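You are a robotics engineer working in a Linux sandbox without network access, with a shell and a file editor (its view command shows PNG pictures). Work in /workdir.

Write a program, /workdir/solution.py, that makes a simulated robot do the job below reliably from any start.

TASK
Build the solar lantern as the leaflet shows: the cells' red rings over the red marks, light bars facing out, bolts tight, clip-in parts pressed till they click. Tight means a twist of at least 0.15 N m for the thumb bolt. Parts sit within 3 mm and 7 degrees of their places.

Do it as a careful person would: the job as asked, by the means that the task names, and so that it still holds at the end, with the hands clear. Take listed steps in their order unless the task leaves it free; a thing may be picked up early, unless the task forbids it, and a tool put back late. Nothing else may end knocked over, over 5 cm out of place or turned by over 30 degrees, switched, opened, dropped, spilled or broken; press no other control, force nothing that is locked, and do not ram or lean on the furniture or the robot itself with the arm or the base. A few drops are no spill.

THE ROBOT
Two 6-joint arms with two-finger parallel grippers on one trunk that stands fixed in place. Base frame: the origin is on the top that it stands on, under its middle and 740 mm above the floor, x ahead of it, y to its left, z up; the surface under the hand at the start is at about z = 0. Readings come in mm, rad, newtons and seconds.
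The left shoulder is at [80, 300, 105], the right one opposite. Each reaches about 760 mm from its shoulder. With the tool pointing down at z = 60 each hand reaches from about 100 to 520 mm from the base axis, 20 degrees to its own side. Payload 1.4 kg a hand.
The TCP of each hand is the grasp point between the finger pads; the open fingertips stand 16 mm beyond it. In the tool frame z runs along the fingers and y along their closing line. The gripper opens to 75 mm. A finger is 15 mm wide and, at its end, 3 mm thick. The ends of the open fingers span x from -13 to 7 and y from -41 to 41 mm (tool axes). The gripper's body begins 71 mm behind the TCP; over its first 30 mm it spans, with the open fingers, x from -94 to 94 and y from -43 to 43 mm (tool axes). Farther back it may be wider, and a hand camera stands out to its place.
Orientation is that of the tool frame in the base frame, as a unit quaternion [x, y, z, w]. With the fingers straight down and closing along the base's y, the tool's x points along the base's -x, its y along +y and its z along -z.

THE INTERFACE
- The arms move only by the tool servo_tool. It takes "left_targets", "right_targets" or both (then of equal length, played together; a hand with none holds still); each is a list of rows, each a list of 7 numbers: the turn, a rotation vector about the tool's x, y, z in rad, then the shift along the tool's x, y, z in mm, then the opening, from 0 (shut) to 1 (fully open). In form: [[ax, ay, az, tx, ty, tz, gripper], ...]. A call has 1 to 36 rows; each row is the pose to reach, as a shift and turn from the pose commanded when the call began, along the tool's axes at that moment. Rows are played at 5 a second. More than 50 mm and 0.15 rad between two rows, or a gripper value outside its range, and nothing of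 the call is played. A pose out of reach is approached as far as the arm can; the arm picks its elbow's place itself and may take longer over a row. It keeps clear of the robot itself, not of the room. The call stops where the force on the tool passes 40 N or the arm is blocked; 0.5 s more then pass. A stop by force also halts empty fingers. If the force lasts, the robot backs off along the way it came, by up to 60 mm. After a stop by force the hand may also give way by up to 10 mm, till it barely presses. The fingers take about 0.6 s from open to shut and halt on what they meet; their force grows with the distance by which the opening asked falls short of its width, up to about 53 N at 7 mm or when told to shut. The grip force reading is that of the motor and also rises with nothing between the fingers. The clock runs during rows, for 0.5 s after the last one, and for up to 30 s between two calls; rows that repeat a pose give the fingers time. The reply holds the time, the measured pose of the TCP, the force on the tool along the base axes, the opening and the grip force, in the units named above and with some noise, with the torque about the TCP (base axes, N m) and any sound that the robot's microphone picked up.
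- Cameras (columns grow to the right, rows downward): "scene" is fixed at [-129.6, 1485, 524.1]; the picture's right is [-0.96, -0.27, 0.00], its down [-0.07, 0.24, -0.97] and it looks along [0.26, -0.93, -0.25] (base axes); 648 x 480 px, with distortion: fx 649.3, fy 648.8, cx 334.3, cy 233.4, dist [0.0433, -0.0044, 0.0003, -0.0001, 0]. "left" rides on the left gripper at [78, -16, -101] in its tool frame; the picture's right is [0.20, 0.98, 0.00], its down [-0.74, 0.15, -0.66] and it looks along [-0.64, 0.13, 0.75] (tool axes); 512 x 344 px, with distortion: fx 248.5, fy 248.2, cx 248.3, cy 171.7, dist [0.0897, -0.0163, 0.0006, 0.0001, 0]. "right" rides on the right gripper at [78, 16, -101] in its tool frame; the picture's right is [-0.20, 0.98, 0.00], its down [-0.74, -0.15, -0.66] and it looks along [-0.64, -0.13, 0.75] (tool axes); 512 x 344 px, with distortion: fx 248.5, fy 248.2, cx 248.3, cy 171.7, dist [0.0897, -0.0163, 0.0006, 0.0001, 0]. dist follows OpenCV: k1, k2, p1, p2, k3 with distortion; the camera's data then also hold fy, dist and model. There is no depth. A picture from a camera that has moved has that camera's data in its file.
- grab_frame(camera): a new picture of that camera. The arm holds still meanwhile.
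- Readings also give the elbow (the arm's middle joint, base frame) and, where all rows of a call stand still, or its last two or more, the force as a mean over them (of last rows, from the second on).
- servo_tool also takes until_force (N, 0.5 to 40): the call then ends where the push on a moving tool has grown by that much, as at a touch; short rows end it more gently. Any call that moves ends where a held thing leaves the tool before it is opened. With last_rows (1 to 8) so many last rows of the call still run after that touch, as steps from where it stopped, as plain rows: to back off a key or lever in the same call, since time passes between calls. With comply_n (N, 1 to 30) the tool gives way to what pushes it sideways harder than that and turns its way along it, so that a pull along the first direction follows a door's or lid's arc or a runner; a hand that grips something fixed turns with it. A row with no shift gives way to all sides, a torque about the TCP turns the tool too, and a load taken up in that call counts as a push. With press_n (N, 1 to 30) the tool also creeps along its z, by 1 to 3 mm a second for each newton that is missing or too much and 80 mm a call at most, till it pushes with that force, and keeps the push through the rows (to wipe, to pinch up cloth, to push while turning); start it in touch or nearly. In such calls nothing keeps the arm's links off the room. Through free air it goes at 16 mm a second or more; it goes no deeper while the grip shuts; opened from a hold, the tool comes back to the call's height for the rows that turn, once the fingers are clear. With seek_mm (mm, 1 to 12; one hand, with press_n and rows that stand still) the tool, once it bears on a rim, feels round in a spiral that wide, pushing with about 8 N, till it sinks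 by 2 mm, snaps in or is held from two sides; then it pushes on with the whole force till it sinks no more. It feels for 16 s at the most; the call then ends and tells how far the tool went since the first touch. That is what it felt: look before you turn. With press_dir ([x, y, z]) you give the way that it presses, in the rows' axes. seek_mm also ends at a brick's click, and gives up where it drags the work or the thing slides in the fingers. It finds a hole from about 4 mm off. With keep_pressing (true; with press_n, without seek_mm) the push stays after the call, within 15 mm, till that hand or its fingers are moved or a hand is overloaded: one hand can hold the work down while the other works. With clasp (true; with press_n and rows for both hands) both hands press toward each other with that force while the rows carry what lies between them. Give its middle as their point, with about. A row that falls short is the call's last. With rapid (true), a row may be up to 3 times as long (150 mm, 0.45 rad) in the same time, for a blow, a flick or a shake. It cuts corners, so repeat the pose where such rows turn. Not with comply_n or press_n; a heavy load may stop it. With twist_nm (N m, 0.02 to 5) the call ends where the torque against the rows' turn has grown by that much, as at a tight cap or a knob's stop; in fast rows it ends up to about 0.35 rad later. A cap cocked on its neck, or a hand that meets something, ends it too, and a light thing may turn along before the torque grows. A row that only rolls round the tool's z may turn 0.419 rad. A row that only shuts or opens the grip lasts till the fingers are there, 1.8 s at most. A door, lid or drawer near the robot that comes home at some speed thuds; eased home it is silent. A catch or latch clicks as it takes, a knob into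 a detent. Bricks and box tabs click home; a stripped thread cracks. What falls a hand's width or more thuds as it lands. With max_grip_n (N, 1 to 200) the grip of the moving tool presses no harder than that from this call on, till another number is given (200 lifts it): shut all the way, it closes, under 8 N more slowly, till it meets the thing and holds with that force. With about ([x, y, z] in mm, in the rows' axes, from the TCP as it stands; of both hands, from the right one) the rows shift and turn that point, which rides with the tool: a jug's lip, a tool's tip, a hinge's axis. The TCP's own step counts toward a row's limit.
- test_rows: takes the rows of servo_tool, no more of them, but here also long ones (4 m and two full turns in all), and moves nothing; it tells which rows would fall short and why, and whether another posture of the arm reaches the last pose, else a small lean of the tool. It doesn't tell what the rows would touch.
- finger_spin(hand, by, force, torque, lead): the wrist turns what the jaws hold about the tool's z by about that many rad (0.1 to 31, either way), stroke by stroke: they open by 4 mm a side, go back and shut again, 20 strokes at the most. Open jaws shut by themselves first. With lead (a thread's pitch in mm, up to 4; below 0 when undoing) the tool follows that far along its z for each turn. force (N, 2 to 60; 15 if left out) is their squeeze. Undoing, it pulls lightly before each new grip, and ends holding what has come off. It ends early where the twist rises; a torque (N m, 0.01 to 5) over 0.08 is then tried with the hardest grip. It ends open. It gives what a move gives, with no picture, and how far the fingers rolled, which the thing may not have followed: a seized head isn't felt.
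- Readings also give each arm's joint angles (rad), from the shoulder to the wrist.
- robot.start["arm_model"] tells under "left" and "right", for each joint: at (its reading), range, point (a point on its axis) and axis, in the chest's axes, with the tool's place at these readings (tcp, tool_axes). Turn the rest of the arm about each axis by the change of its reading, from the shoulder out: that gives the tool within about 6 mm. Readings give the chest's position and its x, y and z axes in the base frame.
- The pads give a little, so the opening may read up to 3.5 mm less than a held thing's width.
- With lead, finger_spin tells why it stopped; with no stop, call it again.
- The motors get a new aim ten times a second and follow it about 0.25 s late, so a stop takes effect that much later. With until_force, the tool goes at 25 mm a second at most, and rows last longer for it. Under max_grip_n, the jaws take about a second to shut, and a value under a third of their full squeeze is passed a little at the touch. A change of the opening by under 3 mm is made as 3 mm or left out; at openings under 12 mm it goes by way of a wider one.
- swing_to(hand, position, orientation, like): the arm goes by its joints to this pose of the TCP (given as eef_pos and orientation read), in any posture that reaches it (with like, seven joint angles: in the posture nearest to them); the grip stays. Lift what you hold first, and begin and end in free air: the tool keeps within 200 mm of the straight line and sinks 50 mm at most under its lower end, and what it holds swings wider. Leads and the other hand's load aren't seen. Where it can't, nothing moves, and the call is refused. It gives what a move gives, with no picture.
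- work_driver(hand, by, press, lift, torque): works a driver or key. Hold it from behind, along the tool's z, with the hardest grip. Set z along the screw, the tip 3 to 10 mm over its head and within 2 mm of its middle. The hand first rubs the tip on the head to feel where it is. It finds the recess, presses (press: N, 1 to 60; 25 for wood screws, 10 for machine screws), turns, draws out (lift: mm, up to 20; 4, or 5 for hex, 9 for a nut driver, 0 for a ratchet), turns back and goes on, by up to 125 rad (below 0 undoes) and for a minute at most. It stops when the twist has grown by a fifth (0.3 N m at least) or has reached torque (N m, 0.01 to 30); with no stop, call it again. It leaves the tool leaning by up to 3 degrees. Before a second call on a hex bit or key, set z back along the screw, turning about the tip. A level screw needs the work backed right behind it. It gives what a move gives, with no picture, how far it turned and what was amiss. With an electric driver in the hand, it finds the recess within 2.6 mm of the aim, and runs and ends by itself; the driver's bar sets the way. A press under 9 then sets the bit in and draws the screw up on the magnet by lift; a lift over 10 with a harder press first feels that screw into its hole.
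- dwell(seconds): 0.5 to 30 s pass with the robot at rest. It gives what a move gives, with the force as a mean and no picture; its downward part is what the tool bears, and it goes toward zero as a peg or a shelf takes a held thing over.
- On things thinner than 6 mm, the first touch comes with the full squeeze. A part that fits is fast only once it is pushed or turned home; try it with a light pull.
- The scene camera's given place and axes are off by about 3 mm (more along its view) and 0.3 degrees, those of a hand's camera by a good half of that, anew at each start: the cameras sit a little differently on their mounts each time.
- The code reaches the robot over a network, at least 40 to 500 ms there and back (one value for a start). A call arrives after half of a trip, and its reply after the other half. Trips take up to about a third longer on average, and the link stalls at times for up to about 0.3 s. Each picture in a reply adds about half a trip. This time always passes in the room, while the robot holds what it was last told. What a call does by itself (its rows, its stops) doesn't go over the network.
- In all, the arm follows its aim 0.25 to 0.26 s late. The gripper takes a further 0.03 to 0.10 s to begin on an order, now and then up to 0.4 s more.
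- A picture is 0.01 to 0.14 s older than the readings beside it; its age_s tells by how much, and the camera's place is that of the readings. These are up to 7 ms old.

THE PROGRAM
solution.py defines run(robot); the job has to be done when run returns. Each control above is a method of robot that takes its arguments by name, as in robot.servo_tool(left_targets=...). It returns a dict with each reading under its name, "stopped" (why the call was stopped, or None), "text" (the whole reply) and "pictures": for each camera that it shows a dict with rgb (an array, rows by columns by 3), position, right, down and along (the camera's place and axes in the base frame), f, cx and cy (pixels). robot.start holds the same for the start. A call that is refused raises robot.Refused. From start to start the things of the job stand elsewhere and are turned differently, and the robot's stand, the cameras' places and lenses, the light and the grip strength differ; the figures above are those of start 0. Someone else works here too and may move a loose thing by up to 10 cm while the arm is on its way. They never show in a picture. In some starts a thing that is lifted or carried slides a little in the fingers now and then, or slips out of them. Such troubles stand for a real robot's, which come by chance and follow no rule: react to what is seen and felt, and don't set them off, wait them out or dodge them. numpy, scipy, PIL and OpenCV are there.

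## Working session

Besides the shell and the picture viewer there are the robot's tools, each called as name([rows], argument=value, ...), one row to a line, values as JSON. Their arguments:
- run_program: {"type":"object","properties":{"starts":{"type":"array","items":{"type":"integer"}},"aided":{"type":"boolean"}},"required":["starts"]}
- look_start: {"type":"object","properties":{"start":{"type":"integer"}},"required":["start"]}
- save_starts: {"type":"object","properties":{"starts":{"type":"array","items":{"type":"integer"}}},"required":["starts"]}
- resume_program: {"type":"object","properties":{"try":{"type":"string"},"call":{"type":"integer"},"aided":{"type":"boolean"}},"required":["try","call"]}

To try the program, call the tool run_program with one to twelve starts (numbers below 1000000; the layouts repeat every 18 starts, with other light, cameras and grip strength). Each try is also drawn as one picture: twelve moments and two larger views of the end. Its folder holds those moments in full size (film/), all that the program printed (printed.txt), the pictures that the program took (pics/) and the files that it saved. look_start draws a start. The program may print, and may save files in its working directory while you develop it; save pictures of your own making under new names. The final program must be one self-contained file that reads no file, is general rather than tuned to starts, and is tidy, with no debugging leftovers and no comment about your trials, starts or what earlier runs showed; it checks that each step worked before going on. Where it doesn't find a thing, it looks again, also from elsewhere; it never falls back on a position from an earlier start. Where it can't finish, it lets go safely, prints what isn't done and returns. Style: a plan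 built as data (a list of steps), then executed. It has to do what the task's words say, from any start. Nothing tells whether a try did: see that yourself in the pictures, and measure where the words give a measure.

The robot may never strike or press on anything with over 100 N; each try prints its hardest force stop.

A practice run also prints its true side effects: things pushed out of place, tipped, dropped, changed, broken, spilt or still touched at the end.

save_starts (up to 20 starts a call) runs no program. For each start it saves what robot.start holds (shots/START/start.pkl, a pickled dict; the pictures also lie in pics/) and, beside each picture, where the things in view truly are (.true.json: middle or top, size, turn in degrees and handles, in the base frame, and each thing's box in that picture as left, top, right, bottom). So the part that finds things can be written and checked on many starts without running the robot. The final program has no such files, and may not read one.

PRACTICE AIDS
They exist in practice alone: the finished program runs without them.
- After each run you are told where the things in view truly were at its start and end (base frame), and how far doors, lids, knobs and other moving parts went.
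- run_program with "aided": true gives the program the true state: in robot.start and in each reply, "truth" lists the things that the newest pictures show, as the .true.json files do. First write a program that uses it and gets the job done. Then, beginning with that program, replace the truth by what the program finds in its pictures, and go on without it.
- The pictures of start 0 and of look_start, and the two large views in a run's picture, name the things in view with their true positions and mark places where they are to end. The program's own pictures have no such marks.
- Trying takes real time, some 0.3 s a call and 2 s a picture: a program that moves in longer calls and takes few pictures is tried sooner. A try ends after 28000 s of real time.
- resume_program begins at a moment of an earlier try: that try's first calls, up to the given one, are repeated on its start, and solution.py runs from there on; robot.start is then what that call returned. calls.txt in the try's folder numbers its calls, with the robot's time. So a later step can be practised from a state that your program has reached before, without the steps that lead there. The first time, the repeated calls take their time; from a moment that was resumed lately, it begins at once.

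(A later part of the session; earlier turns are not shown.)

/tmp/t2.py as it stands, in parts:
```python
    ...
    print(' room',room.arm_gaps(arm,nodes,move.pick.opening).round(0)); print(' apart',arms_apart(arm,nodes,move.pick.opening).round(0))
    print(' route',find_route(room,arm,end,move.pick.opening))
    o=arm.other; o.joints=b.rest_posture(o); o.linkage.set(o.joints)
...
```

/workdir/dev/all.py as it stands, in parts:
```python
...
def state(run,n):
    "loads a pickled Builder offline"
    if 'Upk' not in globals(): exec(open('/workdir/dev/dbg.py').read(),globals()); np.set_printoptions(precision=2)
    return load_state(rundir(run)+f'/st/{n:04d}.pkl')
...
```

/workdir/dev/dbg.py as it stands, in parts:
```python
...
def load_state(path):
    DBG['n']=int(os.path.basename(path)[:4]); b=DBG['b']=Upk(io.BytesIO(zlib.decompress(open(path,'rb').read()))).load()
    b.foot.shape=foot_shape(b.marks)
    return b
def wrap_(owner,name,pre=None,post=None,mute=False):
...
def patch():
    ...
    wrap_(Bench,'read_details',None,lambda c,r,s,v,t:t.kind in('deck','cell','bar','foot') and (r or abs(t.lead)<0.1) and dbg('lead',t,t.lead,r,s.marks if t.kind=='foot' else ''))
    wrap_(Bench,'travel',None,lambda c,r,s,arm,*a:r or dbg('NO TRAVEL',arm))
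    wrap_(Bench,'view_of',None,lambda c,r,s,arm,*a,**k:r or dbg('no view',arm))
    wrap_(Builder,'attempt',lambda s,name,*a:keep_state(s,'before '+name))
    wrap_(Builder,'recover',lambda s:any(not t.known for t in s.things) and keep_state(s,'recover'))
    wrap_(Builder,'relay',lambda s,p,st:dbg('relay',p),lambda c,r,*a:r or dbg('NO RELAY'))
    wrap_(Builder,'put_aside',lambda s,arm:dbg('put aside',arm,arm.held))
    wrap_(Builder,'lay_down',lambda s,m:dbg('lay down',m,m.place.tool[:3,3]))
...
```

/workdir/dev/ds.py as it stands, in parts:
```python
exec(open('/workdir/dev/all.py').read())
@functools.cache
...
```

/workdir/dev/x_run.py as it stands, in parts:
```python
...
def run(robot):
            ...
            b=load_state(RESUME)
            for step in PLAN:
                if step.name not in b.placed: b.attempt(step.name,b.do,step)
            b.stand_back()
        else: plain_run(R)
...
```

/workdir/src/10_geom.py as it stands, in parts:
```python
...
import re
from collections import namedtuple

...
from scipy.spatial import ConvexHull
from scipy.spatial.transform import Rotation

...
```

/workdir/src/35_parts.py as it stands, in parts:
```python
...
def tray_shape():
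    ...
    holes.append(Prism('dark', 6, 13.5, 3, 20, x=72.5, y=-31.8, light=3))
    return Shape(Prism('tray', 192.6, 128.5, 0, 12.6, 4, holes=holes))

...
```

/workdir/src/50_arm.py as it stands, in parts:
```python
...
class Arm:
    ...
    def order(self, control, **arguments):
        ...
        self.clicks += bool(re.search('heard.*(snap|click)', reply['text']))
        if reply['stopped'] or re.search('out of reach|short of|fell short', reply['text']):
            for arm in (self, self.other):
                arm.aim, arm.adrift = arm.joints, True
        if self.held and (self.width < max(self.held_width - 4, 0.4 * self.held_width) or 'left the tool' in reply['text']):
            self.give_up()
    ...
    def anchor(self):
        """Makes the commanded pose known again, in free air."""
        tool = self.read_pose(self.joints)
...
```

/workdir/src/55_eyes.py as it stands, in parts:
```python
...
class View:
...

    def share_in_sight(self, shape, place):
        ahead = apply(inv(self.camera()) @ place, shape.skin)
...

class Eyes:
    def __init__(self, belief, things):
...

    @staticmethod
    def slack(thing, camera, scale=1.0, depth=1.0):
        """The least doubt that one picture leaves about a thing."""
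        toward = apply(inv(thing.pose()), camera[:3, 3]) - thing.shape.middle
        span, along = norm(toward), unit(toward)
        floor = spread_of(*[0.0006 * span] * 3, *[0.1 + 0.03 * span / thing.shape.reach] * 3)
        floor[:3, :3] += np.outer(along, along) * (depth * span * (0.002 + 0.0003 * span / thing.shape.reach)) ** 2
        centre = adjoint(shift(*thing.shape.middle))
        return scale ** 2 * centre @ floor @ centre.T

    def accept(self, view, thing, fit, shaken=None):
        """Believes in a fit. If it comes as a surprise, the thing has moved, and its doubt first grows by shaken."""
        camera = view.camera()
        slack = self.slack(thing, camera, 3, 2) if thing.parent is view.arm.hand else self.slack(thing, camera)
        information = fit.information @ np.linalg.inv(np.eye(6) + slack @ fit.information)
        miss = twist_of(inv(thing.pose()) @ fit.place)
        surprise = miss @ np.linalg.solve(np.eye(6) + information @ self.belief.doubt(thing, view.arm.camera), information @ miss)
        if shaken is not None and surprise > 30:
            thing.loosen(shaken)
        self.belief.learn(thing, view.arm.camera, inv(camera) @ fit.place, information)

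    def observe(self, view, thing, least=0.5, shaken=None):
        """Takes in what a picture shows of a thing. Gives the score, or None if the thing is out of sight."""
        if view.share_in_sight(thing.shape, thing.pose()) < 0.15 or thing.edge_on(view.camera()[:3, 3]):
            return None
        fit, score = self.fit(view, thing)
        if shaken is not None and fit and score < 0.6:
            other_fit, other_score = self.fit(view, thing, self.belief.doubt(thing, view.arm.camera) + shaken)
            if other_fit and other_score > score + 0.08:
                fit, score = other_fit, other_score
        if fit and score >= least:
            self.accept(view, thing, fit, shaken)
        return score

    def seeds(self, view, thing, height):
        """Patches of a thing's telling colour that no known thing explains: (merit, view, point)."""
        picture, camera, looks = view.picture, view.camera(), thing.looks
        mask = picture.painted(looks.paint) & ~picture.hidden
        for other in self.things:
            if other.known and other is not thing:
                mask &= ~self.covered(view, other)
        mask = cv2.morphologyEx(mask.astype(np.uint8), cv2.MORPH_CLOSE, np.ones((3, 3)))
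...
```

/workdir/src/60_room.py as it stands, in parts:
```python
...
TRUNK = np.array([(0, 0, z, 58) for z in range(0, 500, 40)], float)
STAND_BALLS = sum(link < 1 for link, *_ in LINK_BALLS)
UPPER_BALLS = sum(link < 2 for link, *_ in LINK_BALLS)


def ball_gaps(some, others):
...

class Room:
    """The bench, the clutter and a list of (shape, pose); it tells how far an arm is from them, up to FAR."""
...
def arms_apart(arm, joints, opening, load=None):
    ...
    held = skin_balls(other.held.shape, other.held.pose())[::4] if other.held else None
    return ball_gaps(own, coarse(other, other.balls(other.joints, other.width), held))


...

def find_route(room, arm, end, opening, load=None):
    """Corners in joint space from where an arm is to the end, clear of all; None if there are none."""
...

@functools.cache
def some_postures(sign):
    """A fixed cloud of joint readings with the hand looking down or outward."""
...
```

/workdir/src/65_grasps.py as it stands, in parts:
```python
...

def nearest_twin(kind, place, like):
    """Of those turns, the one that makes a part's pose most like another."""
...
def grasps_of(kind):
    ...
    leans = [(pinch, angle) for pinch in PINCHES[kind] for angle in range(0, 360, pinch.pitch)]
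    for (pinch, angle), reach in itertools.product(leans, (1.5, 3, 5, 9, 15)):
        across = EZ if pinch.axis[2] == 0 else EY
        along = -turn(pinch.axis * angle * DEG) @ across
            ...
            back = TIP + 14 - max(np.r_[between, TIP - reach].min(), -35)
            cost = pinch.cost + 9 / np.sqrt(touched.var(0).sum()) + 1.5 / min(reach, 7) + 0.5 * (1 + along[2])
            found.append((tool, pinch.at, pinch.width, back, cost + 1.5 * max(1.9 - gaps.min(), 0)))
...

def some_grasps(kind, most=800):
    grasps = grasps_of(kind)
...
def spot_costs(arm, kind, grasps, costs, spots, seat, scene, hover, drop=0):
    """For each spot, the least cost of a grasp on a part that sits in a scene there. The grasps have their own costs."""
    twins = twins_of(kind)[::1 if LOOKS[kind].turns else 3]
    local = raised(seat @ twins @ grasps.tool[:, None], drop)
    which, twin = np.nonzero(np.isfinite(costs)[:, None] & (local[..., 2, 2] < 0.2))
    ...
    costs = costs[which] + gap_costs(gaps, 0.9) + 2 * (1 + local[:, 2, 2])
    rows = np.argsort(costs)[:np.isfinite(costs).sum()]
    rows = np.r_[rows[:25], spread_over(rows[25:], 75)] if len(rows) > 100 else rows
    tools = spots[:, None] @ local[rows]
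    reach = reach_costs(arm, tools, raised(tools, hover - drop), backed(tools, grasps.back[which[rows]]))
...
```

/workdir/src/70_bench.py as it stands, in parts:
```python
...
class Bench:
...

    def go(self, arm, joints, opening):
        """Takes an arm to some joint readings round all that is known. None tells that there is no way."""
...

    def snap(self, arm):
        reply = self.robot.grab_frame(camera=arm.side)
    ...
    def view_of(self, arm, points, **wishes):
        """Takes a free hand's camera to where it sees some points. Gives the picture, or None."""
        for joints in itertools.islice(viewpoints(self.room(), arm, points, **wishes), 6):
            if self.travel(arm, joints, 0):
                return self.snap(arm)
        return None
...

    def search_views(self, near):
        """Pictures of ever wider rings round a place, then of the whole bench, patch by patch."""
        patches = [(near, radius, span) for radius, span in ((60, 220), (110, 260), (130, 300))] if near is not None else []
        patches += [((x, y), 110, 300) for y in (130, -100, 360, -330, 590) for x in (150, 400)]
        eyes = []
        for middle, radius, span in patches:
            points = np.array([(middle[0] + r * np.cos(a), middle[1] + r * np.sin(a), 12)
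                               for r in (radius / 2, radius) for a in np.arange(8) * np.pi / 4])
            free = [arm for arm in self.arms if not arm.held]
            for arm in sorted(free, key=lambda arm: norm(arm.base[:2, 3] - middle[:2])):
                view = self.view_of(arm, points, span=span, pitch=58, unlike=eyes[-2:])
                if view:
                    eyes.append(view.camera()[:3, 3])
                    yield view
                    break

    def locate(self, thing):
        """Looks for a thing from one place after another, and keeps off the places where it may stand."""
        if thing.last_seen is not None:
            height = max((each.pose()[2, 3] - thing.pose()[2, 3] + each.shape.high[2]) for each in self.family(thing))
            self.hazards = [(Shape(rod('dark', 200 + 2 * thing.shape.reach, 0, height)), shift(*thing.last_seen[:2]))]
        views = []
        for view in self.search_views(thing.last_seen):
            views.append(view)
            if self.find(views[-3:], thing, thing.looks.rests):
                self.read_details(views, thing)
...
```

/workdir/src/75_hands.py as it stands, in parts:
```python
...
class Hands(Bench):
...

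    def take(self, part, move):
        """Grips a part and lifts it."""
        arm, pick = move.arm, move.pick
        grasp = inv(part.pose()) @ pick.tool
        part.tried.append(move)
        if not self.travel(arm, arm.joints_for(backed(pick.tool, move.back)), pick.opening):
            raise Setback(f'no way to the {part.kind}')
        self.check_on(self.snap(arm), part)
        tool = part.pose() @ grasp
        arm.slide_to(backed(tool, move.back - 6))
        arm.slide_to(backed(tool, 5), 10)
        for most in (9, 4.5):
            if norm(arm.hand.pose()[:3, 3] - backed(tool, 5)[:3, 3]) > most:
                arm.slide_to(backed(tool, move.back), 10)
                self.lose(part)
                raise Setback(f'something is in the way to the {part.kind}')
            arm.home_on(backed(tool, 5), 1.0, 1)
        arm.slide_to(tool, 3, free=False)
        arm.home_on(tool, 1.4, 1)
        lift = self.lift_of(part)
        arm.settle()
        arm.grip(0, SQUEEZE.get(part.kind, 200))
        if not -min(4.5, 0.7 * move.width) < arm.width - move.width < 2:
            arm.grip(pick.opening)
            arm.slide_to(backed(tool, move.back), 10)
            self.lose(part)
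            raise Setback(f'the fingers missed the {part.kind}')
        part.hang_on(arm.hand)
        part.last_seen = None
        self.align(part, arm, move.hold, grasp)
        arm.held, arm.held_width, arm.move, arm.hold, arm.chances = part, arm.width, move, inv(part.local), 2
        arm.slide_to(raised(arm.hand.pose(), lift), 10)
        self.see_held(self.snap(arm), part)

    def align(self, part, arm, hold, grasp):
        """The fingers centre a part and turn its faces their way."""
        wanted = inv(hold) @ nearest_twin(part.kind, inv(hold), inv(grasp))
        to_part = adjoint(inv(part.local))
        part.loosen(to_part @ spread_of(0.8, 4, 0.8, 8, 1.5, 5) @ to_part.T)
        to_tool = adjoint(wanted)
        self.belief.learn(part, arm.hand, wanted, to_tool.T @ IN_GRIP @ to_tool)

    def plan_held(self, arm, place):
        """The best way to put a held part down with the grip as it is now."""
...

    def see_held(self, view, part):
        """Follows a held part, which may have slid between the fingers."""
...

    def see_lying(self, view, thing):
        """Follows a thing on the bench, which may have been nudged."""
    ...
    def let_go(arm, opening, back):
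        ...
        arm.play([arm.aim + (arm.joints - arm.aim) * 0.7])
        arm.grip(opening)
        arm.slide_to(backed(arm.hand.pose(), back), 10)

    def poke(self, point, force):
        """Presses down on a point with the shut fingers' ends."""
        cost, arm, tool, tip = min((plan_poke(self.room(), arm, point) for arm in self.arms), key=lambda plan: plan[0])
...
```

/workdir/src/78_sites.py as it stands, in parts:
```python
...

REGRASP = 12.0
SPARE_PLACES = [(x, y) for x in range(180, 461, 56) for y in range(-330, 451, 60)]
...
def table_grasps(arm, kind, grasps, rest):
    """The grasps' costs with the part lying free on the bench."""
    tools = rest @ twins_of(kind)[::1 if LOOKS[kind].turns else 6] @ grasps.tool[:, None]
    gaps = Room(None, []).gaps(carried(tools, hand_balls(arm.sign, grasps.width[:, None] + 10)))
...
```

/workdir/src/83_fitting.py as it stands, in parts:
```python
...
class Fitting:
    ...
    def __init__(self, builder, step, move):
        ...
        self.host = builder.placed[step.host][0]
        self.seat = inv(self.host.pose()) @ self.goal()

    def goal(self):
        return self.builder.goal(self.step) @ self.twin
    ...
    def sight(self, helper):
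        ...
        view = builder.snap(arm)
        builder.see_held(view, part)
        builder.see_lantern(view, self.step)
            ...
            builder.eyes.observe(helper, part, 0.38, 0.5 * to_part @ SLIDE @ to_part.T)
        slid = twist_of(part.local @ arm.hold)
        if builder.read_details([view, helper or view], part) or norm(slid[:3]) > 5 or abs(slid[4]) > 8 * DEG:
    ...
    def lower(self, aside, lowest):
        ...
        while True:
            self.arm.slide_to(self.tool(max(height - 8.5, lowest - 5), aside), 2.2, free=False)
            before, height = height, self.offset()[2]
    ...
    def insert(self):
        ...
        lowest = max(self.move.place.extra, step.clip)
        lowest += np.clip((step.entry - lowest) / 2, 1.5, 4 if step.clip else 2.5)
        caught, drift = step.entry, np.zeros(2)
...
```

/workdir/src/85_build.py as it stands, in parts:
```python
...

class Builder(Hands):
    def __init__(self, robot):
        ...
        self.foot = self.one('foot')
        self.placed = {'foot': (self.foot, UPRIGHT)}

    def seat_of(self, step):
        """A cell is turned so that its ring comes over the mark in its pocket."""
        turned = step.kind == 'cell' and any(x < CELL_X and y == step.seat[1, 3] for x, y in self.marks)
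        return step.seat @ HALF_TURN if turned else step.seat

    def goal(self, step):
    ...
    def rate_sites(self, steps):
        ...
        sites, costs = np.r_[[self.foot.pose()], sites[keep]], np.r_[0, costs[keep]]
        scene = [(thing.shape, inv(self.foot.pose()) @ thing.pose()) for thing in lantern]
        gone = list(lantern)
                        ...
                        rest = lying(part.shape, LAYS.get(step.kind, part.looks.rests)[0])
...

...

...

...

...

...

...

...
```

```bash
cd /workdir; cat > /tmp/e1.py <<'P'
exec(open('dev/ed.py').read())
# 3
between('50',"        if reply['stopped'] or re.search","        if self.held and (self.width","""        if reply['stopped']:
            for arm in (self, self.other):
                arm.aim, arm.adrift = arm.joints, True
        elif 'out of reach' in reply['text'] and control == 'servo_tool':
            self.aim, self.adrift = self.joints, True
            self.anchor()
""")
sub('50','"""Makes the commanded pose known again, in free air."""','"""Makes the commanded pose known again."""')
# 1
sub('60',"""    return ball_gaps(own, coarse(other, other.balls(other.joints, other.width), held))
""","""    others, links = coarse(other, other.balls(other.joints, other.width), held), len(LINK_BALLS)
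    return np.minimum(ball_gaps(own, others), ball_gaps(own[:, :links], others[:links]) - LINKS_APART)
""")
sub('60',"UPPER_BALLS = sum(link < 2 for link, *_ in LINK_BALLS)\n","UPPER_BALLS = sum(link < 2 for link, *_ in LINK_BALLS)\nLINKS_APART = 38.0  # the robot keeps its links so much farther from each other than its hands\n")
sub('60',"STAND_BALLS = sum(link < 1 for link, *_ in LINK_BALLS)\n","")
sub('60',"class Room:",'''class Balls:
    """Some balls as an obstacle, like a shape."""

    def __init__(self, balls):
        self.balls = balls
        self.low, self.high = (balls[:, :3] - balls[:, 3:]).min(0), (balls[:, :3] + balls[:, 3:]).max(0)
        self.middle, self.reach = (self.low + self.high) / 2, norm(self.high - self.low) / 2

    def distance(self, points):
        return cdist(points, self.balls[:, :3]).__isub__(self.balls[:, 3]).min(1)


class Room:''')
sub('60',"cdist(points, self.balls[:, :3]).__isub__(self.balls[:, 3]).min(1)","(cdist(points, self.balls[:, :3]) - self.balls[:, 3]).min(1)")
sub('10',"from scipy.spatial.transform","from scipy.spatial.distance import cdist\nfrom scipy.spatial.transform")
between('60',"def find_route(","@functools.cache\ndef some_postures",'''class Router:
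    """Finds corners in joint space from where an arm is to an end, clear of all."""

    def __init__(self, room, arm, end, opening, load=None):
        self.room, self.arm, self.opening, self.load = room, arm, opening, load
        self.ends = np.array([arm.joints, end])
        self.at_ends = self.gaps(self.ends)

    def gaps(self, rows):
        state = self.arm, rows, self.opening, self.load
        return np.minimum(self.room.arm_gaps(*state), arms_apart(*state) - 25)

    def are_clear(self, rows, margin):
        """Near the route's ends less than the margin will do."""
        allowed = self.at_ends - 2 + 0.1 * norm((rows[:, None] - self.ends) * SWEEP)
        return self.gaps(rows) >= np.minimum(allowed.min(1), margin)

    def advance(self, start, end, margin):
        """How far a straight line is clear: its last clear row, and whether that is its end."""
        rows = np.linspace(start, end, 3 + int(norm((end - start) * SWEEP) / 18))
        clear = self.are_clear(rows, margin)
        return (end, True) if clear.all() else (rows[max(np.argmin(clear) - 1, 0)], False)

    def through(self, points, margin):
        """The shortest route by way of some of the points."""
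        nodes = np.vstack([self.ends, np.array(points)[self.are_clear(np.array(points), margin)]])
        costs, clear = norm((nodes[:, None] - nodes) * SWEEP) + 60, set()
        for _ in range(70):
            before = dijkstra(costs, indices=0, return_predecessors=True)[1]
            if before[1] < 0:
                break
            chain = [1]
            while chain[0]:
                chain.insert(0, before[chain[0]])
            for a, b in zip(chain, chain[1:]):
                if (a, b) not in clear and not self.advance(nodes[a], nodes[b], margin)[1]:
                    costs[a, b] = costs[b, a] = np.inf
                    break
                clear.add((a, b))
            else:
                return list(nodes[chain])
        return None

    def explore(self, margin):
        """Grows a tree of routes from either end toward random postures till the two meet."""
        dice, cloud = np.random.default_rng(0), some_postures(self.arm.sign)
        trees = [[[end]] for end in self.ends]
        for count in range(260):
            root, chains = self.ends[count % 2], [None, None]
            target = root + (dice.choice(cloud) - root) * dice.uniform(0.2, 1) * (dice.random(6) < 0.75)
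            for side in (count % 2, 1 - count % 2):
                chain = min(trees[side], key=lambda chain: norm((chain[-1] - target) * SWEEP))
                target, arrived = self.advance(chain[-1], target, margin)
                chains[side] = chain + [target]
                trees[side].append(chains[side])
            if arrived:
                points = chains[0][1:] + chains[1][-2:0:-1]
                return self.through(points, margin) or [self.ends[0], *points, self.ends[1]]
        return None

    def find(self, thorough):
        apart = arms_apart(self.arm, self.ends, self.opening, self.load)
        if apart[1] < min(30, apart[0] - 1) and not self.arm.other.held:
            return None
        points, route = waypoints(self.arm, *self.ends), None
        for margin in (16.0, 9.0, 4.0):
            route = route or self.through(points, margin)
        for margin in (9.0, 4.0) if thorough else ():
            route = route or self.explore(margin)
        return route


''')
between('70',"    def go(self","    def snap(",'''    def go(self, arm, joints, opening, thorough):
        """Takes an arm to some joint readings round all that is known. None tells that there is no way."""
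        room = self.room(*self.family(arm.held) if arm.held else ())
        route = Router(room, arm, joints, arm.width if arm.held else max(opening, arm.opening), self.load(arm)).find(thorough)
        if route is None:
            return None
        if arm.adrift:
            arm.anchor()
        return arm.follow(arm.joint_line(route), opening) and norm((arm.joints - joints) * SWEEP) < 15

    def park(self, arm):
        rest = self.rest_posture(arm)
        return norm(arm.joints - rest) > 0.1 and self.go(arm, rest, arm.opening, True) is not None

    def travel(self, arm, joints, opening=None, thorough=True):
        """Like go, but a free hand that is in the way makes room. Tells whether the arm got there."""
        opening = arm.opening if opening is None else opening
        for count in range(3):
            arrived = self.go(arm, joints, opening, thorough and count > 0)
            if arrived:
                return True
            made_room = not arm.other.held and self.park(arm.other)
            if arrived is None and not made_room and (count or not thorough):
                break
        return False

''')
sub('70',"""        for joints in itertools.islice(viewpoints(self.room(), arm, points, **wishes), 6):
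            if self.travel(arm, joints, 0):
""","""        for count, joints in enumerate(itertools.islice(viewpoints(self.room(), arm, points, **wishes), 6)):
            if self.travel(arm, joints, 0, thorough=count == 3):
""")
# 4
sub('75',"""        arm.grip(opening)
        arm.slide_to(backed(arm.hand.pose(), back), 10)
""","""        arm.grip(opening)
        if arm.width < opening - 2.5:  # the fingers press on something beside them
            arm.grip(max(arm.width - 1.5, arm.held_width + 2))
        arm.slide_to(backed(arm.hand.pose(), back), 10)
""")
sub('83',"""        self.seat = inv(self.host.pose()) @ self.goal()
""","""        self.seat = inv(self.host.pose()) @ self.goal()
        self.aloft = move.place.extra > step.clip + 4  # the fingers have no room to lead the part all the way
""")
sub('83',"max(height - 8.5, lowest - 5)","max(height - 8.5, lowest - (3.5 if self.aloft else 5))")
sub('83',"4 if step.clip else 2.5)","4 if step.clip or self.aloft else 2.5)")
# 5
between('55',"    def accept(self","    def seeds(",'''    def accept(self, view, thing, fit, shaken=None):
        """Believes in a fit. If it comes as a surprise, the thing has moved, by no more than shaken allows."""
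        camera = view.camera()
        slack = self.slack(thing, camera, 3, 2) if thing.parent is view.arm.hand else self.slack(thing, camera)
        information = fit.information @ np.linalg.inv(np.eye(6) + slack @ fit.information)
        miss, doubt = twist_of(inv(thing.pose()) @ fit.place), self.belief.doubt(thing, view.arm.camera)

        def surprise(spread):
            return miss @ np.linalg.solve(np.eye(6) + information @ spread, information @ miss)

        if shaken is not None and surprise(doubt) > 30:
            if surprise(doubt + shaken) > 60:
                return False
            thing.loosen(shaken)
        self.belief.learn(thing, view.arm.camera, inv(camera) @ fit.place, information)
        return True

    def observe(self, view, thing, least=0.5, shaken=None):
        """Takes in what a picture shows of a thing. Gives the score, or None if the thing is out of sight."""
        if view.share_in_sight(thing.shape, thing.pose()) < 0.15 or thing.edge_on(view.camera()[:3, 3]):
            return None
        fit, score = self.fit(view, thing)
        if shaken is not None and fit and score < 0.6:
            other_fit, other_score = self.fit(view, thing, self.belief.doubt(thing, view.arm.camera) + shaken)
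            if other_fit and other_score > score + 0.08:
                fit, score = other_fit, other_score
        if fit and score >= least and not self.accept(view, thing, fit, shaken):
            return least - 0.05
        return score

''')
between('75',"    def see_held(","    def see_lying",'''    def see_held(self, view, part, second=None):
        """Follows a held part, which may have slid between the fingers; the other hand may give a second view."""
        to_part = adjoint(inv(part.local))
        part.loosen(to_part @ CREEP @ to_part.T)
        slide = to_part @ SLIDE @ to_part.T
        if (self.eyes.observe(view, part, 0.39, slide) or 0) > 0.45:
            turns = np.diag((1, 1, 1, 2, 2, 2))
            unseen = turns @ self.eyes.slack(part, view.camera(), 3, 2) @ turns
            slide = 2 * slide @ np.linalg.solve(unseen + slide, unseen)
        if second:
            self.eyes.observe(second, part, 0.38, 0.5 * slide)

''')
between('83',"        builder.see_held(view, part)","        slid = twist_of",'''        for each in (view, helper) if helper else (view,):
            builder.see_lantern(each, self.step)
        builder.see_held(view, part, helper)
''')
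# 6
sub('85',"""        self.check_on(self.snap(arm), part)

    def put_aside""","""        self.see_lying(self.snap(arm), part)

    def put_aside""")
# 10
sub('35',"    return Shape(Prism('tray', 192.6, 128.5, 0, 12.6, 4, holes=holes))","""    return Shape(Prism('tray', 192.6, 128.5, 0, 12.6, 4, holes=holes),
                 Prism('tray', 14, 14, 12.6, 20.3, x=24, y=-32), Prism('tray', 40, 24, 12.6, 19.9, x=-52.3, y=38.4))""")
P
python3 /tmp/e1.py; grep -n STAND_BALLS src/*; sed -i 's/find_route(room,arm,end,move.pick.opening)/rt(room,arm,end,move.pick.opening)/' /tmp/t2.py; sed -i '1a def rt(*a):\n    t=time.time(); r=Router(*a).find(True); return r and np.array(r), time.time()-t' /tmp/t2.py; sed -i "/print(' room'/d" /tmp/t2.py; python3 /tmp/t2.py
```

```text
24:9 right c33.4 w20 | lean 36 x0 o38 c27.6 | lean 49 x0 o32 c1.9 start [-0.47 -0.37  1.83  1.3   1.51 -0.04] end [ 1.81 -0.11  2.56  0.71  2.15 -1.5 ] other [-0.4  -0.3   1.79  1.36  1.58  0.07]
 route (array([[-0.47, -0.37,  1.83,  1.3 ,  1.51, -0.04],
       [ 0.76, -0.64,  2.01,  1.13,  2.12, -0.04],
       [ 0.91, -0.23,  2.33,  1.01,  1.9 , -0.45],
       [ 1.81, -0.14,  2.56,  0.84,  2.15, -1.31],
       [ 1.81, -0.11,  2.56,  0.71,  2.15, -1.5 ]]), 1.804419994354248)
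 parked apart [421. 259. 411. 402. 390. 426. 421. 448. 448. 431. 431. 439. 439. 258. 256. 265. 262. 257. 269. 275. 189. 189. 229. 225. 198. 158. 382. 391. 403.]
 route (array([[-0.47, -0.37,  1.83,  1.3 ,  1.51, -0.04],
       [ 0.76, -0.64,  2.01,  1.13,  2.12, -0.04],
       [ 0.91, -0.23,  2.33,  1.01,  1.9 , -0.45],
       [ 1.81, -0.14,  2.56,  0.84,  2.15, -1.31],
       [ 1.81, -0.11,  2.56,  0.71,  2.15, -1.5 ]]), 1.991323471069336)
24:14 right c4.7 w15 | lean 6 x0 o33 c1.1 | lean 6 x0 o27 c0.9 start [ 1.6  -0.38  2.6   0.95  2.37 -0.68] end [1.31 0.63 1.28 1.25 1.66 1.68] other [ 1.08  0.75  0.99  1.39  1.58 -0.51]
 route (None, 0.006347179412841797)
 parked apart [285.  63. 283. 286. 306. 281. 276. 285. 282. 168. 168. 201. 209. 174. 142.  60.  59.  84.  61.  60. 197. 197. 230. 205. 204. 160. 155. 178. 218.]
 route (array([[ 1.6 , -0.38,  2.6 ,  0.95,  2.37, -0.68],
       [ 0.62,  0.6 ,  1.28,  1.25,  1.51,  1.43],
       [ 1.31,  0.63,  1.28,  1.25,  1.66,  1.68]]), 1.9803426265716553)
24:12 left c6.6 w12 | lean 48 x0 o30 c1.1 | lean 48 x15 o24 c2.7 start [ 1.1  -0.73  2.39  0.87  1.31  1.  ] end [1.2  0.74 1.16 0.67 2.12 0.67] other [ 1.27 -0.15  1.92  1.38  1.49 -1.7 ]
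 route (None, 0.005346536636352539)
 parked apart [302.  94. 299. 300. 319. 299. 294. 320. 341. 240. 240. 265. 266. 222. 233. 101.  95. 134.  98.  86.  85.  73. 217. 217. 247. 247. 196. 207. 213. 229. 255.]
 route (array([[ 1.1 , -0.73,  2.39,  0.87,  1.31,  1.  ],
       [ 0.53, -0.42,  2.39,  0.87,  1.2 ,  0.38],
       [ 1.2 ,  0.74,  1.16,  0.67,  2.12,  0.67]]), 2.564319610595703)
```

```bash
cd /workdir; cat > /tmp/e2.py <<'P'
exec(open('dev/ed.py').read())
between('75',"    def take(self","    def align(",'''    def take(self, part, move):
        """Grips a part, then lifts it or has the other hand let go of it."""
        arm, pick = move.arm, move.pick
        giver = arm.other if arm.other.held is part else None
        grasp = inv(part.pose()) @ pick.tool
        part.tried.append(move)
        if not self.travel(arm, arm.joints_for(backed(pick.tool, move.back)), pick.opening):
            raise Setback(f'no way to the {part.kind}')
        if giver:
            self.eyes.observe(self.snap(arm), part, 0.38)
        else:
            self.check_on(self.snap(arm), part)
        tool, lift = part.pose() @ grasp, self.lift_of(part)
        if not (self.reach_in(move, tool) and self.close_on(part, move)):
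            arm.slide_to(backed(tool, move.back), 10)
            if not giver:
                self.lose(part)
            raise Setback(f'the fingers did not get hold of the {part.kind}')
        part.hang_on(arm.hand)
        part.last_seen = None
        self.align(part, arm, move.hold, grasp)
        arm.held, arm.held_width, arm.move, arm.hold, arm.chances = part, arm.width, move, inv(part.local), 2
        if giver:
            self.let_go(giver, giver.move.width + 8, giver.move.back)
            self.park(giver)
        else:
            arm.slide_to(raised(arm.hand.pose(), lift), 10)
        self.see_held(self.snap(arm), part)

    @staticmethod
    def reach_in(move, tool):
        """Takes the open fingers to a pose. Tells whether nothing was in their way."""
        arm = move.arm
        arm.slide_to(backed(tool, move.back - 6))
        arm.slide_to(backed(tool, 5), 10)
        for most in (9, 5.5):
            miss = apply(inv(backed(tool, 5)), arm.hand.pose()[:3, 3])
            if norm(np.minimum(miss, (np.inf, np.inf, 0))) > most:
                return False
            arm.home_on(backed(tool, 5), 1.0, 1)
        arm.slide_to(tool, 3, free=False)
        arm.home_on(tool, 1.4, 1)
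        return True

    @staticmethod
    def close_on(part, move):
        """Shuts the fingers, and opens them again unless they halt at the part's width."""
        arm = move.arm
        arm.settle()
        arm.grip(0, SQUEEZE.get(part.kind, 200))
        if -min(4.5, 0.7 * move.width) < arm.width - move.width < 2:
            return True
        arm.grip(move.pick.opening)
        return False

''')
between('75',"    def plan_held(","    def see_held",'''    @staticmethod
    def grip_of(arm):
        """A hand's grasp as it is now."""
        arm.hold = inv(arm.held.local)
        return Grasps(*[np.array([value]) for value in (arm.hold, EZ, arm.move.width, arm.move.back, 0.0)])

    def plan_held(self, arm, place):
        return plan_move([arm], self.grip_of(arm), None, place)

    def hand_over(self, giver, takes, place=None):
        """Has the other hand take a held part by one of some grasps. Gives that hand's move, or None."""
        part, taker = giver.held, giver.other
        for _, joints in meetings(self.room(part), giver, part.kind, self.grip_of(giver), takes)[:4]:
            self.park(taker)
            if not self.travel(giver, joints):
                continue
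            points = apply(part.pose(), spread_over(part.shape.skin, 30))
            second = self.view_of(taker, points, pitch=20, unlike=[giver.camera.pose()[:3, 3]], facing=part.facing())
            self.see_held(self.snap(giver), part, second)
            self.eyes.observe(second, part, 0.38) if second and False else None
            room, balls = self.room(part), giver.balls(giver.joints, giver.move.width + 8)
            balls[:, 3] += np.where(np.arange(len(balls)) < len(LINK_BALLS), LINKS_APART + 20, 1.5)
            room.scene.append((Balls(balls), UPRIGHT))
            pick = Pick(room, part.kind, part.pose(), 0, part.tried)
            pick.extras = pick.extras[:1]
            move = plan_move([taker], grasps_of(part.kind) if place else takes, pick, place)
            if move:
                self.take(part, move)
                return move
        return None

''')
sub('75',"            self.eyes.observe(second, part, 0.38) if second and False else None\n","")
open('src/67_meetings.py','w').write('''# ---------------------------------------------------------------- two hands on one part

def best_of(grasps, costs, most=36):
    """The cheapest of some grasps and a spread of the other possible ones, with these costs."""
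    return Grasps(*[column[cheap_rows(costs, most)] for column in grasps._replace(cost=costs)])


def grasps_for(end, arm, kind):
    """Grasps that suit one end of a move."""
    grasps = some_grasps(kind)
    return best_of(grasps, grasps.cost + end_costs(end, arm, grasps))


def pair_costs(giver, kind, gives, takes):
    """The taker's tool poses by grasp and twin, and their costs beside each of the giver's grasps."""
    tools = some_twins(kind) @ takes.tool[:, None]
    hands = hand_balls(giver.other.sign, takes.width[:, None] + 11)
    stages = np.array([carried(backed(tools, share * takes.back[:, None]), hands) for share in (0, 0.5)])
    costs = np.zeros((len(gives.cost),) + tools.shape[:2])
    for row, (tool, width) in enumerate(zip(gives.tool, gives.width)):
        balls = np.vstack([carried(backed(tool, back), hand_balls(giver.sign, width + 8)) for back in (0, 15)])
        costs[row] = 4 * gap_costs(Room(None, [(Balls(balls), UPRIGHT)]).gaps(stages, floor=False).min(0), 3)
    return tools, costs + gives.cost[:, None, None] + takes.cost[:, None]


def giving_grasps(giver, kind, takes):
    """Grasps from which the other hand can take a part by one of the given ones."""
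    grasps = some_grasps(kind)
    gives = best_of(grasps, grasps.cost, 72)
    return best_of(gives, pair_costs(giver, kind, gives, takes)[1].min((1, 2), initial=np.inf))


def meetings(room, giver, kind, gives, takes):
    """Where a hand can hold a part out to the other, the best first: the number of its grasp and its joint readings."""
    taker, joints = giver.other, some_postures(giver.sign)
    tools = giver.pose_at(joints)
    rows = (np.abs(tools[:, 2, 3] - 180) < 85) & (norm(tools[:, :2, 3] - (280, 0)) < 190)
    joints, tools = joints[rows], tools[rows]
    below = np.c_[tools[:, :2, 3], np.tile((50, 45), (len(tools), 1))]
    own = tools[:, 2, 3] / 150 + (FAR - room.gaps(below[:, None], floor=False)) / 25
    seen, pairs = pair_costs(giver, kind, gives, takes)
    found = []
    for give, take, twin in zip(*np.unravel_index(cheap_rows(pairs.ravel(), 45), pairs.shape)):
        others = tools @ inv(gives.tool[give]) @ seen[take, twin]
        rows = np.flatnonzero(others[:, 2, 2] < 0.1)
        costs = own[rows] + 4 * (reach_costs(giver, tools[rows], backed(tools[rows], gives.back[give]))
                                 + reach_costs(taker, others[rows], backed(others[rows], takes.back[take] + 15)))
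        best = cheap_rows(costs, 24)
        if len(best):
            giving, taking = joints[rows[best]], taker.joints_for(others[rows[best]])
            load = skin_balls(SHAPES[kind], inv(gives.tool[give]))
            gaps = np.min([room.arm_gaps(giver, giving, gives.width[give], load), room.arm_gaps(taker, taking, takes.width[take]),
                           ball_gaps(giver.link_balls(giving), taker.link_balls(taking)) - LINKS_APART - 30], 0)
            costs = costs[best] + pairs[give, take, twin] + 2 * gap_costs(gaps, 10)
            found.append((costs.min(), give, giving[np.argmin(costs)]))
    return [(give, joints) for cost, give, joints in sorted(found, key=lambda meeting: meeting[0]) if cost < np.inf]
''')
sub('65','''def nearest_twin(''','''def some_twins(kind):
    return twins_of(kind)[::1 if LOOKS[kind].turns else 3]


def nearest_twin(''')
sub('65',"""    twins = twins_of(kind)[::1 if LOOKS[kind].turns else 3]
    local = raised(seat @ twins @""","    local = raised(seat @ some_twins(kind) @")
sub('65',"""    rows = np.argsort(costs)[:np.isfinite(costs).sum()]
    rows = np.r_[rows[:25], spread_over(rows[25:], 75)] if len(rows) > 100 else rows
""","    rows = cheap_rows(costs, 100)\n")
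sub('65','''def some_grasps(''','''def cheap_rows(costs, most):
    """The rows of the least costs, and a spread of the other finite ones."""
    rows = np.argsort(costs)[:np.isfinite(costs).sum()]
    return np.r_[rows[:most // 4], spread_over(rows[most // 4:], most - most // 4)] if len(rows) > most else rows


def some_grasps(''')
sub('78',"twins_of(kind)[::1 if LOOKS[kind].turns else 6]","some_twins(kind)")
# sites
sub('85',"""        scene = [(thing.shape, inv(self.foot.pose())""","""        costs += sum(np.maximum(200 - norm(sites[:, :2, 3] - arm.base[:2, 3]), 0) for arm in self.arms) / 4
        scene = [(thing.shape, inv(self.foot.pose())""")
sub('85',"""                    least = np.minimum(least, spot""","""                    if step.kind != 'stopper':
                        picks = np.minimum(picks, HANDOVER)
                    least = np.minimum(least, spot""")
sub('85',"REGRASP / 2","REGRASP")
sub('78',"REGRASP = 12.0","REGRASP, HANDOVER = 6.0, 16.0  # what it costs to change the grip on the bench and in the air")
between('85',"    def stand_foot(","        sites, costs = self.rate","""    def free_hands(self):
        for arm in self.arms:
            if arm.held:
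                self.put_aside(arm)

    def stand_foot(self, steps):
        self.free_hands()
""")
between('85',"    def relay(","    def waystations",'''    def relay(self, part, step, direct):
        """Lays a part down elsewhere or on another face, so that a hand can take it the way that its step needs.

        If that cannot be done directly, the part is first laid where more grasps are possible."""
        grasps = some_grasps(part.kind)
        pick, place = self.pick_of(part), self.place_of(step, part)
        picks, places = (np.array([grasps.cost + end_costs(end, arm, grasps) for arm in self.arms]) for end in (pick, place))
        lays = [lying(part.shape, way) for way in LAYS.get(part.kind, part.looks.rests[:1])]
        if direct:
            return any(self.set_down(part, goal) for goal in self.waystations(part, grasps, lays, picks, places, place))
        onward = np.full(len(grasps.cost), np.inf)
        for lay in lays:
            last = table_grasps(self.arms[0], part.kind, grasps, settled(part.shape, lay)) + places.min(0)
            onward = np.minimum(onward, table_grasps(self.arms[0], part.kind, grasps, lay) + last.min())
        now = settled(part.shape, pose(part.pose()[:3, :3]))
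        onward[np.isfinite(picks).any(0)] = np.inf
        return any(self.set_down(part, goal) for goal in self.waystations(part, grasps, [now], picks, [grasps.cost + onward] * 2))

''')
between('85',"    def fit_part(","    def do(self",'''    def plan_giving(self, part, step):
        """A way to take a part so that it comes to its place by being handed over once, or else twice."""
        pick, place = self.pick_of(part), self.place_of(step, part)
        gives, takes = ({arm: grasps_for(end, arm, part.kind) for arm in self.arms} for end in (pick, place))
        for twice, arm in itertools.product((False, True), self.arms):
            onward = giving_grasps(arm.other, part.kind, takes[arm]) if twice else takes[arm.other]
            for row, _ in meetings(self.room(part), arm, part.kind, gives[arm], onward)[:3]:
                move = plan_move([arm], Grasps(*[column[[row]] for column in gives[arm]]), pick, None)
                if move:
                    return move
        return None

    def pass_on(self, arm, step):
        """Gets a held part into a grip that suits its step, by handing it over once or twice. Gives the move, or None."""
        part, place = arm.held, self.place_of(step, arm.held)
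        move = self.hand_over(arm, grasps_for(place, arm.other, part.kind), place)
        if not move:
            takes = grasps_for(place, arm, part.kind)
            move = self.hand_over(arm, giving_grasps(arm.other, part.kind, takes)) and self.hand_over(arm.other, takes, place)
        return move

    def fetch(self, step):
        """Gets a part for a step into a hand, in a grip that suits the step. Gives the move."""
        for arm in self.arms:
            if arm.held and arm.held.kind == step.kind:
                arm.chances -= 1
                move = arm.chances >= 0 and self.plan_held(arm, self.place_of(step, arm.held))
                move = move or (step.kind in TALL_KINDS and self.pass_on(arm, step))
                if move:
                    return move
                break
        for _ in range(5):
            self.free_hands()
            part, move = self.plan_step(step)
            if move:
                self.take(part, move)
                return move
            if self.relay(part, step, direct=True):
                continue
            move = self.plan_giving(part, step)
            if move:
                self.take(part, move)
                move = self.pass_on(move.arm, step)
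                if move:
                    return move
            elif not self.relay(part, step, direct=False):
                break
        raise Trouble(f'no hand can bring the {step.kind} to its place')

''')
sub('85',"            self.fit_part(step)","            Fitting(self, step, self.fetch(step)).run()")
sub('85',"class Builder(Hands):","TALL_KINDS = ('bar', 'pillar', 'bolt', 'handle')  # they cannot be left standing on the bench\n\n\nclass Builder(Hands):")
between('85',"    def attempt(","    def stand_back",'''    def attempt(self, name, action, *arguments):
        """Tells whether an action went through without a setback."""
        if self.setbacks[name] > 8:
            raise Trouble(f'{name} failed time after time')
        try:
            self.recover()
            action(*arguments)
        except Setback as setback:
            print(f'{name}: {setback}; trying again', flush=True)
            self.setbacks[name] += 1
            return False
        return True

    def undone(self, plan):
        return [step for step in plan if step.name not in self.placed]

    def build(self, plan):
        self.survey()
        while not self.attempt('standing the foot', self.stand_foot, plan):
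            pass
        while steps := self.undone(plan):
            self.attempt(steps[0].name, self.do, steps[0])

''')
sub('85',"""        self.placed = {'foot': (self.foot, UPRIGHT)}
""","""        self.placed = {'foot': (self.foot, UPRIGHT)}
        self.setbacks = Counter()

    def lose(self, thing):
        super().lose(thing)
        self.placed = {name: entry for name, entry in self.placed.items() if entry[0] is not thing or thing is self.foot}
""")
sub('10',"import namedtuple","import Counter, namedtuple")
sub('90',"[step.name for step in PLAN if step.name not in builder.placed]","[step.name for step in builder.undone(PLAN)]")
# search
between('55',"    def share_in_sight","class Eyes",'''    def in_sight(self, points, border):
        ahead = apply(inv(self.camera()), points)
        pixels = self.picture.project(ahead)
        return self.picture.shows(pixels, border) & ~self.picture.at(self.picture.hidden, pixels) & (ahead[:, 2] > 0.5 * norm(ahead))

    def share_in_sight(self, shape, place):
        return self.in_sight(apply(place, shape.skin), 4).mean()


''')
between('70',"    def search_views","    def locate",'''    def search_views(self, near):
        """Pictures of one patch of the bench after another, wherever a lost thing is then the likeliest to be."""
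        spots = np.array(list(itertools.product(*[range(low, high, 30) for low, high in BENCH_AREA.T], [22.0])))
        ranges = cdist(spots, [arm.base[:3, 3] for arm in self.arms]).min(1)
        odds = 0.02 * (ranges > 65) * np.exp(-(ranges / 480) ** 4)
        if near is None:
            odds *= np.where(self.clutter.is_bare(spots), 0.2, 1)
        else:
            odds += 1 / (1 + (norm(spots[:, :2] - near[:2]) / 80) ** 2) ** 2
        apart, eyes = cdist(spots, spots), []
        for count in range(24):
            patch = np.flatnonzero(apart[np.argmax(np.exp(-(apart / 90) ** 2) @ odds)] < 125)
            points = spots[self.eyes.dice.choice(patch, 24, p=odds[patch] / odds[patch].sum())]
            odds[patch] *= 0.7
            for arm in sorted(self.arms, key=lambda arm: norm(arm.base[:3, 3] - points.mean(0))):
                view = not arm.held and self.view_of(arm, points, span=min(230 + 25 * count, 290), pitch=58, unlike=eyes[-2:])
                if view:
                    eyes.append(view.camera()[:3, 3])
                    spans = norm(spots - eyes[-1])
                    rows = np.flatnonzero(view.in_sight(spots, 20) & (spans < 430))
                    odds[rows[trace(self.room().scene, eyes[-1], unit(spots[rows] - eyes[-1]))[0] > spans[rows] - 10]] *= 0.25
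                    yield view
                    break

''')
sub('dev/dbg.py',"lambda s,p,st:dbg('relay',p)","lambda s,p,st,direct:dbg('relay',p,direct)")
sub('dev/dbg.py',"lambda c,r,*a:r or dbg('NO RELAY')","lambda c,r,*a,**k:r or dbg('NO RELAY')")
sub('dev/dbg.py',"lambda c,r,s,arm,*a:r or dbg('NO TRAVEL',arm)","lambda c,r,s,arm,*a,**k:r or dbg('NO TRAVEL',arm)")
sub('dev/dbg.py',"    wrap_(Builder,'put_aside'","    wrap_(Hands,'hand_over',lambda s,g,t,place=None:dbg('hand over',g,len(t.cost),place is not None),lambda c,r,*a:r or dbg('NO HANDOVER'))\n    wrap_(Builder,'plan_giving',None,lambda c,r,*a:dbg('giving',r))\n    wrap_(Builder,'put_aside'")
sub('dev/dbg.py',"    wrap_(Builder,'recover',lambda s:any(not t.known for t in s.things) and keep_state(s,'recover'))\n","")
sub('dev/dbg.py',"    b.foot.shape=foot_shape(b.marks)\n","    b.foot.shape=foot_shape(b.marks); vars(b).setdefault('setbacks',Counter())\n")
sub('dev/x_run.py',"""            for step in PLAN:
                if step.name not in b.placed: b.attempt(step.name,b.do,step)
""","""            while steps:=b.undone(PLAN): b.attempt(steps[0].name,b.do,steps[0])
""")
P
python3 /tmp/e2.py; cat > /tmp/t6.py <<'P'
exec(open('/workdir/dev/all.py').read())
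for run,n in (('24:14',804),('24:16',742),('24:11',329)):
    b=state(run,n); step=b.undone(PLAN)[0]
    for a in b.arms:
        if a.held: print('held',a.held.kind)
    t=time.time(); part,move=b.plan_step(step); print(run,step.name,fmt(move),part.pose()[:3,3],part.pose()[2,:3],time.time()-t)
    move=b.plan_giving(part,step); print(' giving',fmt(move),time.time()-t)
    if not move: continue
    arm=move.arm; arm.held=part; arm.move=move; part.put(arm.hand,inv(move.hold),IN_SEAT)
    b.park=lambda a:0
    def travel(a,j,*x,**k): a.joints=j; a.linkage.set(j); print('  at',a.side,a.hand.pose()[:3,3],a.hand.pose()[:3,2]); return True
    b.travel=travel; b.view_of=lambda *a,**k:None; b.snap=lambda a:None; b.see_held=lambda *a:None
    def take(p,m):
        print('  take',fmt(m),m.pick.tool[:3,2],'route',Router(b.room(),m.arm,m.arm.joints_for(backed(m.pick.tool,m.back)),m.pick.opening).find(True) is not None); travel(m.arm,m.arm.joints_for(m.pick.tool)); print('  apart',arms_apart(m.arm,m.arm.joints[None],m.pick.opening)); m.arm.other.held=None; m.arm.held=p; m.arm.move=m; p.put(m.arm.hand,inv(m.hold),IN_SEAT)
    b.take=take; o=arm.other; travel(o,b.rest_posture(o))
    print(' ->',fmt(b.pass_on(arm,step)),time.time()-t)
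P
python3 /tmp/t6.py
```

```text
24:14 handle None [131.13 -25.17   6.12] [0. 1. 0.] 2.24159574508667
 giving left c8.3 w11 | lean 18 x0 o29 c1.4 | - 10.1510910987854
  at right [ 250.32 -388.75  200.  ] [ 0.31 -0.14 -0.94]
  at left [411.34 -85.36 136.78] [ 0.11 -0.9  -0.42]
  take right c3.3 w12 | lean 44 x0 o30 c0.9 | lean 24 x0 o24 c0.8 [ 0.2   0.67 -0.72] route True
  at right [ 375.79 -118.28  149.42] [ 0.2   0.67 -0.72]
  apart [-2.01]
 -> right c3.3 w12 | lean 44 x0 o30 c0.9 | lean 24 x0 o24 c0.8 13.876399517059326
24:16 handle None [273.3  136.77   6.11] [-0.  1.  0.] 0.7557783126831055
 giving left c8.1 w11 | lean 18 x0 o29 c1.3 | - 10.471937417984009
  at right [ 250.31 -388.74  200.  ] [ 0.31 -0.14 -0.94]
  at left [391.43 118.41  96.36] [ 0.34 -0.75 -0.57]
  take right c3.3 w12 | lean 56 x0 o30 c1.1 | lean 18 x0 o24 c0.7 [ 0.02  0.83 -0.56] route True
  at right [362.79  77.46  97.06] [ 0.02  0.83 -0.56]
  apart [-1.22]
 -> right c3.3 w12 | lean 56 x0 o30 c1.1 | lean 18 x0 o24 c0.7 13.942079782485962
24:11 light bar 1 None [ 281.38 -355.99    1.51] [-0. -1.  0.] 3.7625174522399902
 giving None 14.6353759765625
```

```bash
cd /workdir; cat > /tmp/e3.py <<'P'
exec(open('dev/ed.py').read())
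sub('65',"""    for (pinch, angle), reach in itertools.product(leans, (1.5, 3, 5, 9, 15)):
""","""    reaches = (1.5, 3, 5, 9, 15) + (0.4,) * (kind in FACES)
    for (pinch, angle), reach in itertools.product(leans, reaches):
""")
sub('65',"1.5 / min(reach, 7)","1.5 / np.clip(reach, 0.7, 7)")
sub('75',"""        arm.slide_to(tool, 3, free=False)
        arm.home_on(tool, 1.4, 1)
""","""        if apply(tool, TIP * EZ)[2] < 2.5:  # a flat part is gripped with the fingers' ends on the bench
            tool = raised(tool, -2)
        arm.slide_to(tool, 3, free=False)
        arm.home_on(tool, 1.4, 1)
""")
P
python3 /tmp/e3.py; cat > /tmp/t7.py <<'P'
exec(open('/workdir/dev/all.py').read())
b=state('24:11',329); step=b.undone(PLAN)[0]; part,_=b.plan_step(step)
print(part.pose())
for k in SHAPES:
    if k not in PINCHES: continue
    G=some_grasps(k); out=[]
    for rest in LOOKS[k].rests:
        c=table_grasps(b.arms[0],k,G,lying(SHAPES[k],rest)); out.append(int(np.isfinite(c).sum()))
    print(k,len(grasps_of(k).cost),out)
for a in b.arms:
    print(a.side,len(why(b.pick_of(part),a,some_grasps('bar'))[0]),len(why(b.place_of(step,part),a,some_grasps('bar'))[0]))
P
python3 /tmp/t7.py; sed -i "s/(('24:14',804),('24:16',742),('24:11',329))/(('24:11',329),)/" /tmp/t6.py; python3 /tmp/t6.py
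```

```text
[[   0.49   -0.     -0.87  281.38]
 [   0.87    0.      0.49 -355.99]
 [  -0.     -1.      0.      1.51]
 [   0.      0.      0.      1.  ]]
foot 1540 [105]
cell 1200 [148]
board 35 [34]
deck 1506 [156, 241]
stopper 750 [86, 14, 113, 42]
knob 300 [45, 78]
core 600 [164, 240]
bar 4320 [2, 1]
globe 596 [207, 328]
disc 300 [60, 8]
pillar 882 [187, 298]
roof 778 [126, 126]
bolt 768 [301]
panel 720 [6]
handle 578 [104]
left 0 96
right 2 79
24:11 light bar 1 None [ 281.38 -355.99    1.51] [-0. -1.  0.] 5.442485094070435
 giving right c15.1 w12 | lean 0 x0 o18 c4.6 | - 8.793273448944092
  at left [250.28 388.73 199.99] [ 0.31  0.14 -0.94]
  at right [342.98 -77.28 197.67] [ 0.03  0.72 -0.69]
  take left c6.0 w12 | lean 92 x0 o30 c2.2 | lean 12 x0 o24 c0.7 [ 0.95 -0.3   0.03] route True
  at left [315.78 -59.61 188.25] [ 0.95 -0.3   0.03]
  apart [9.72]
 -> left c6.0 w12 | lean 92 x0 o30 c2.2 | lean 12 x0 o24 c0.7 14.207204341888428
```

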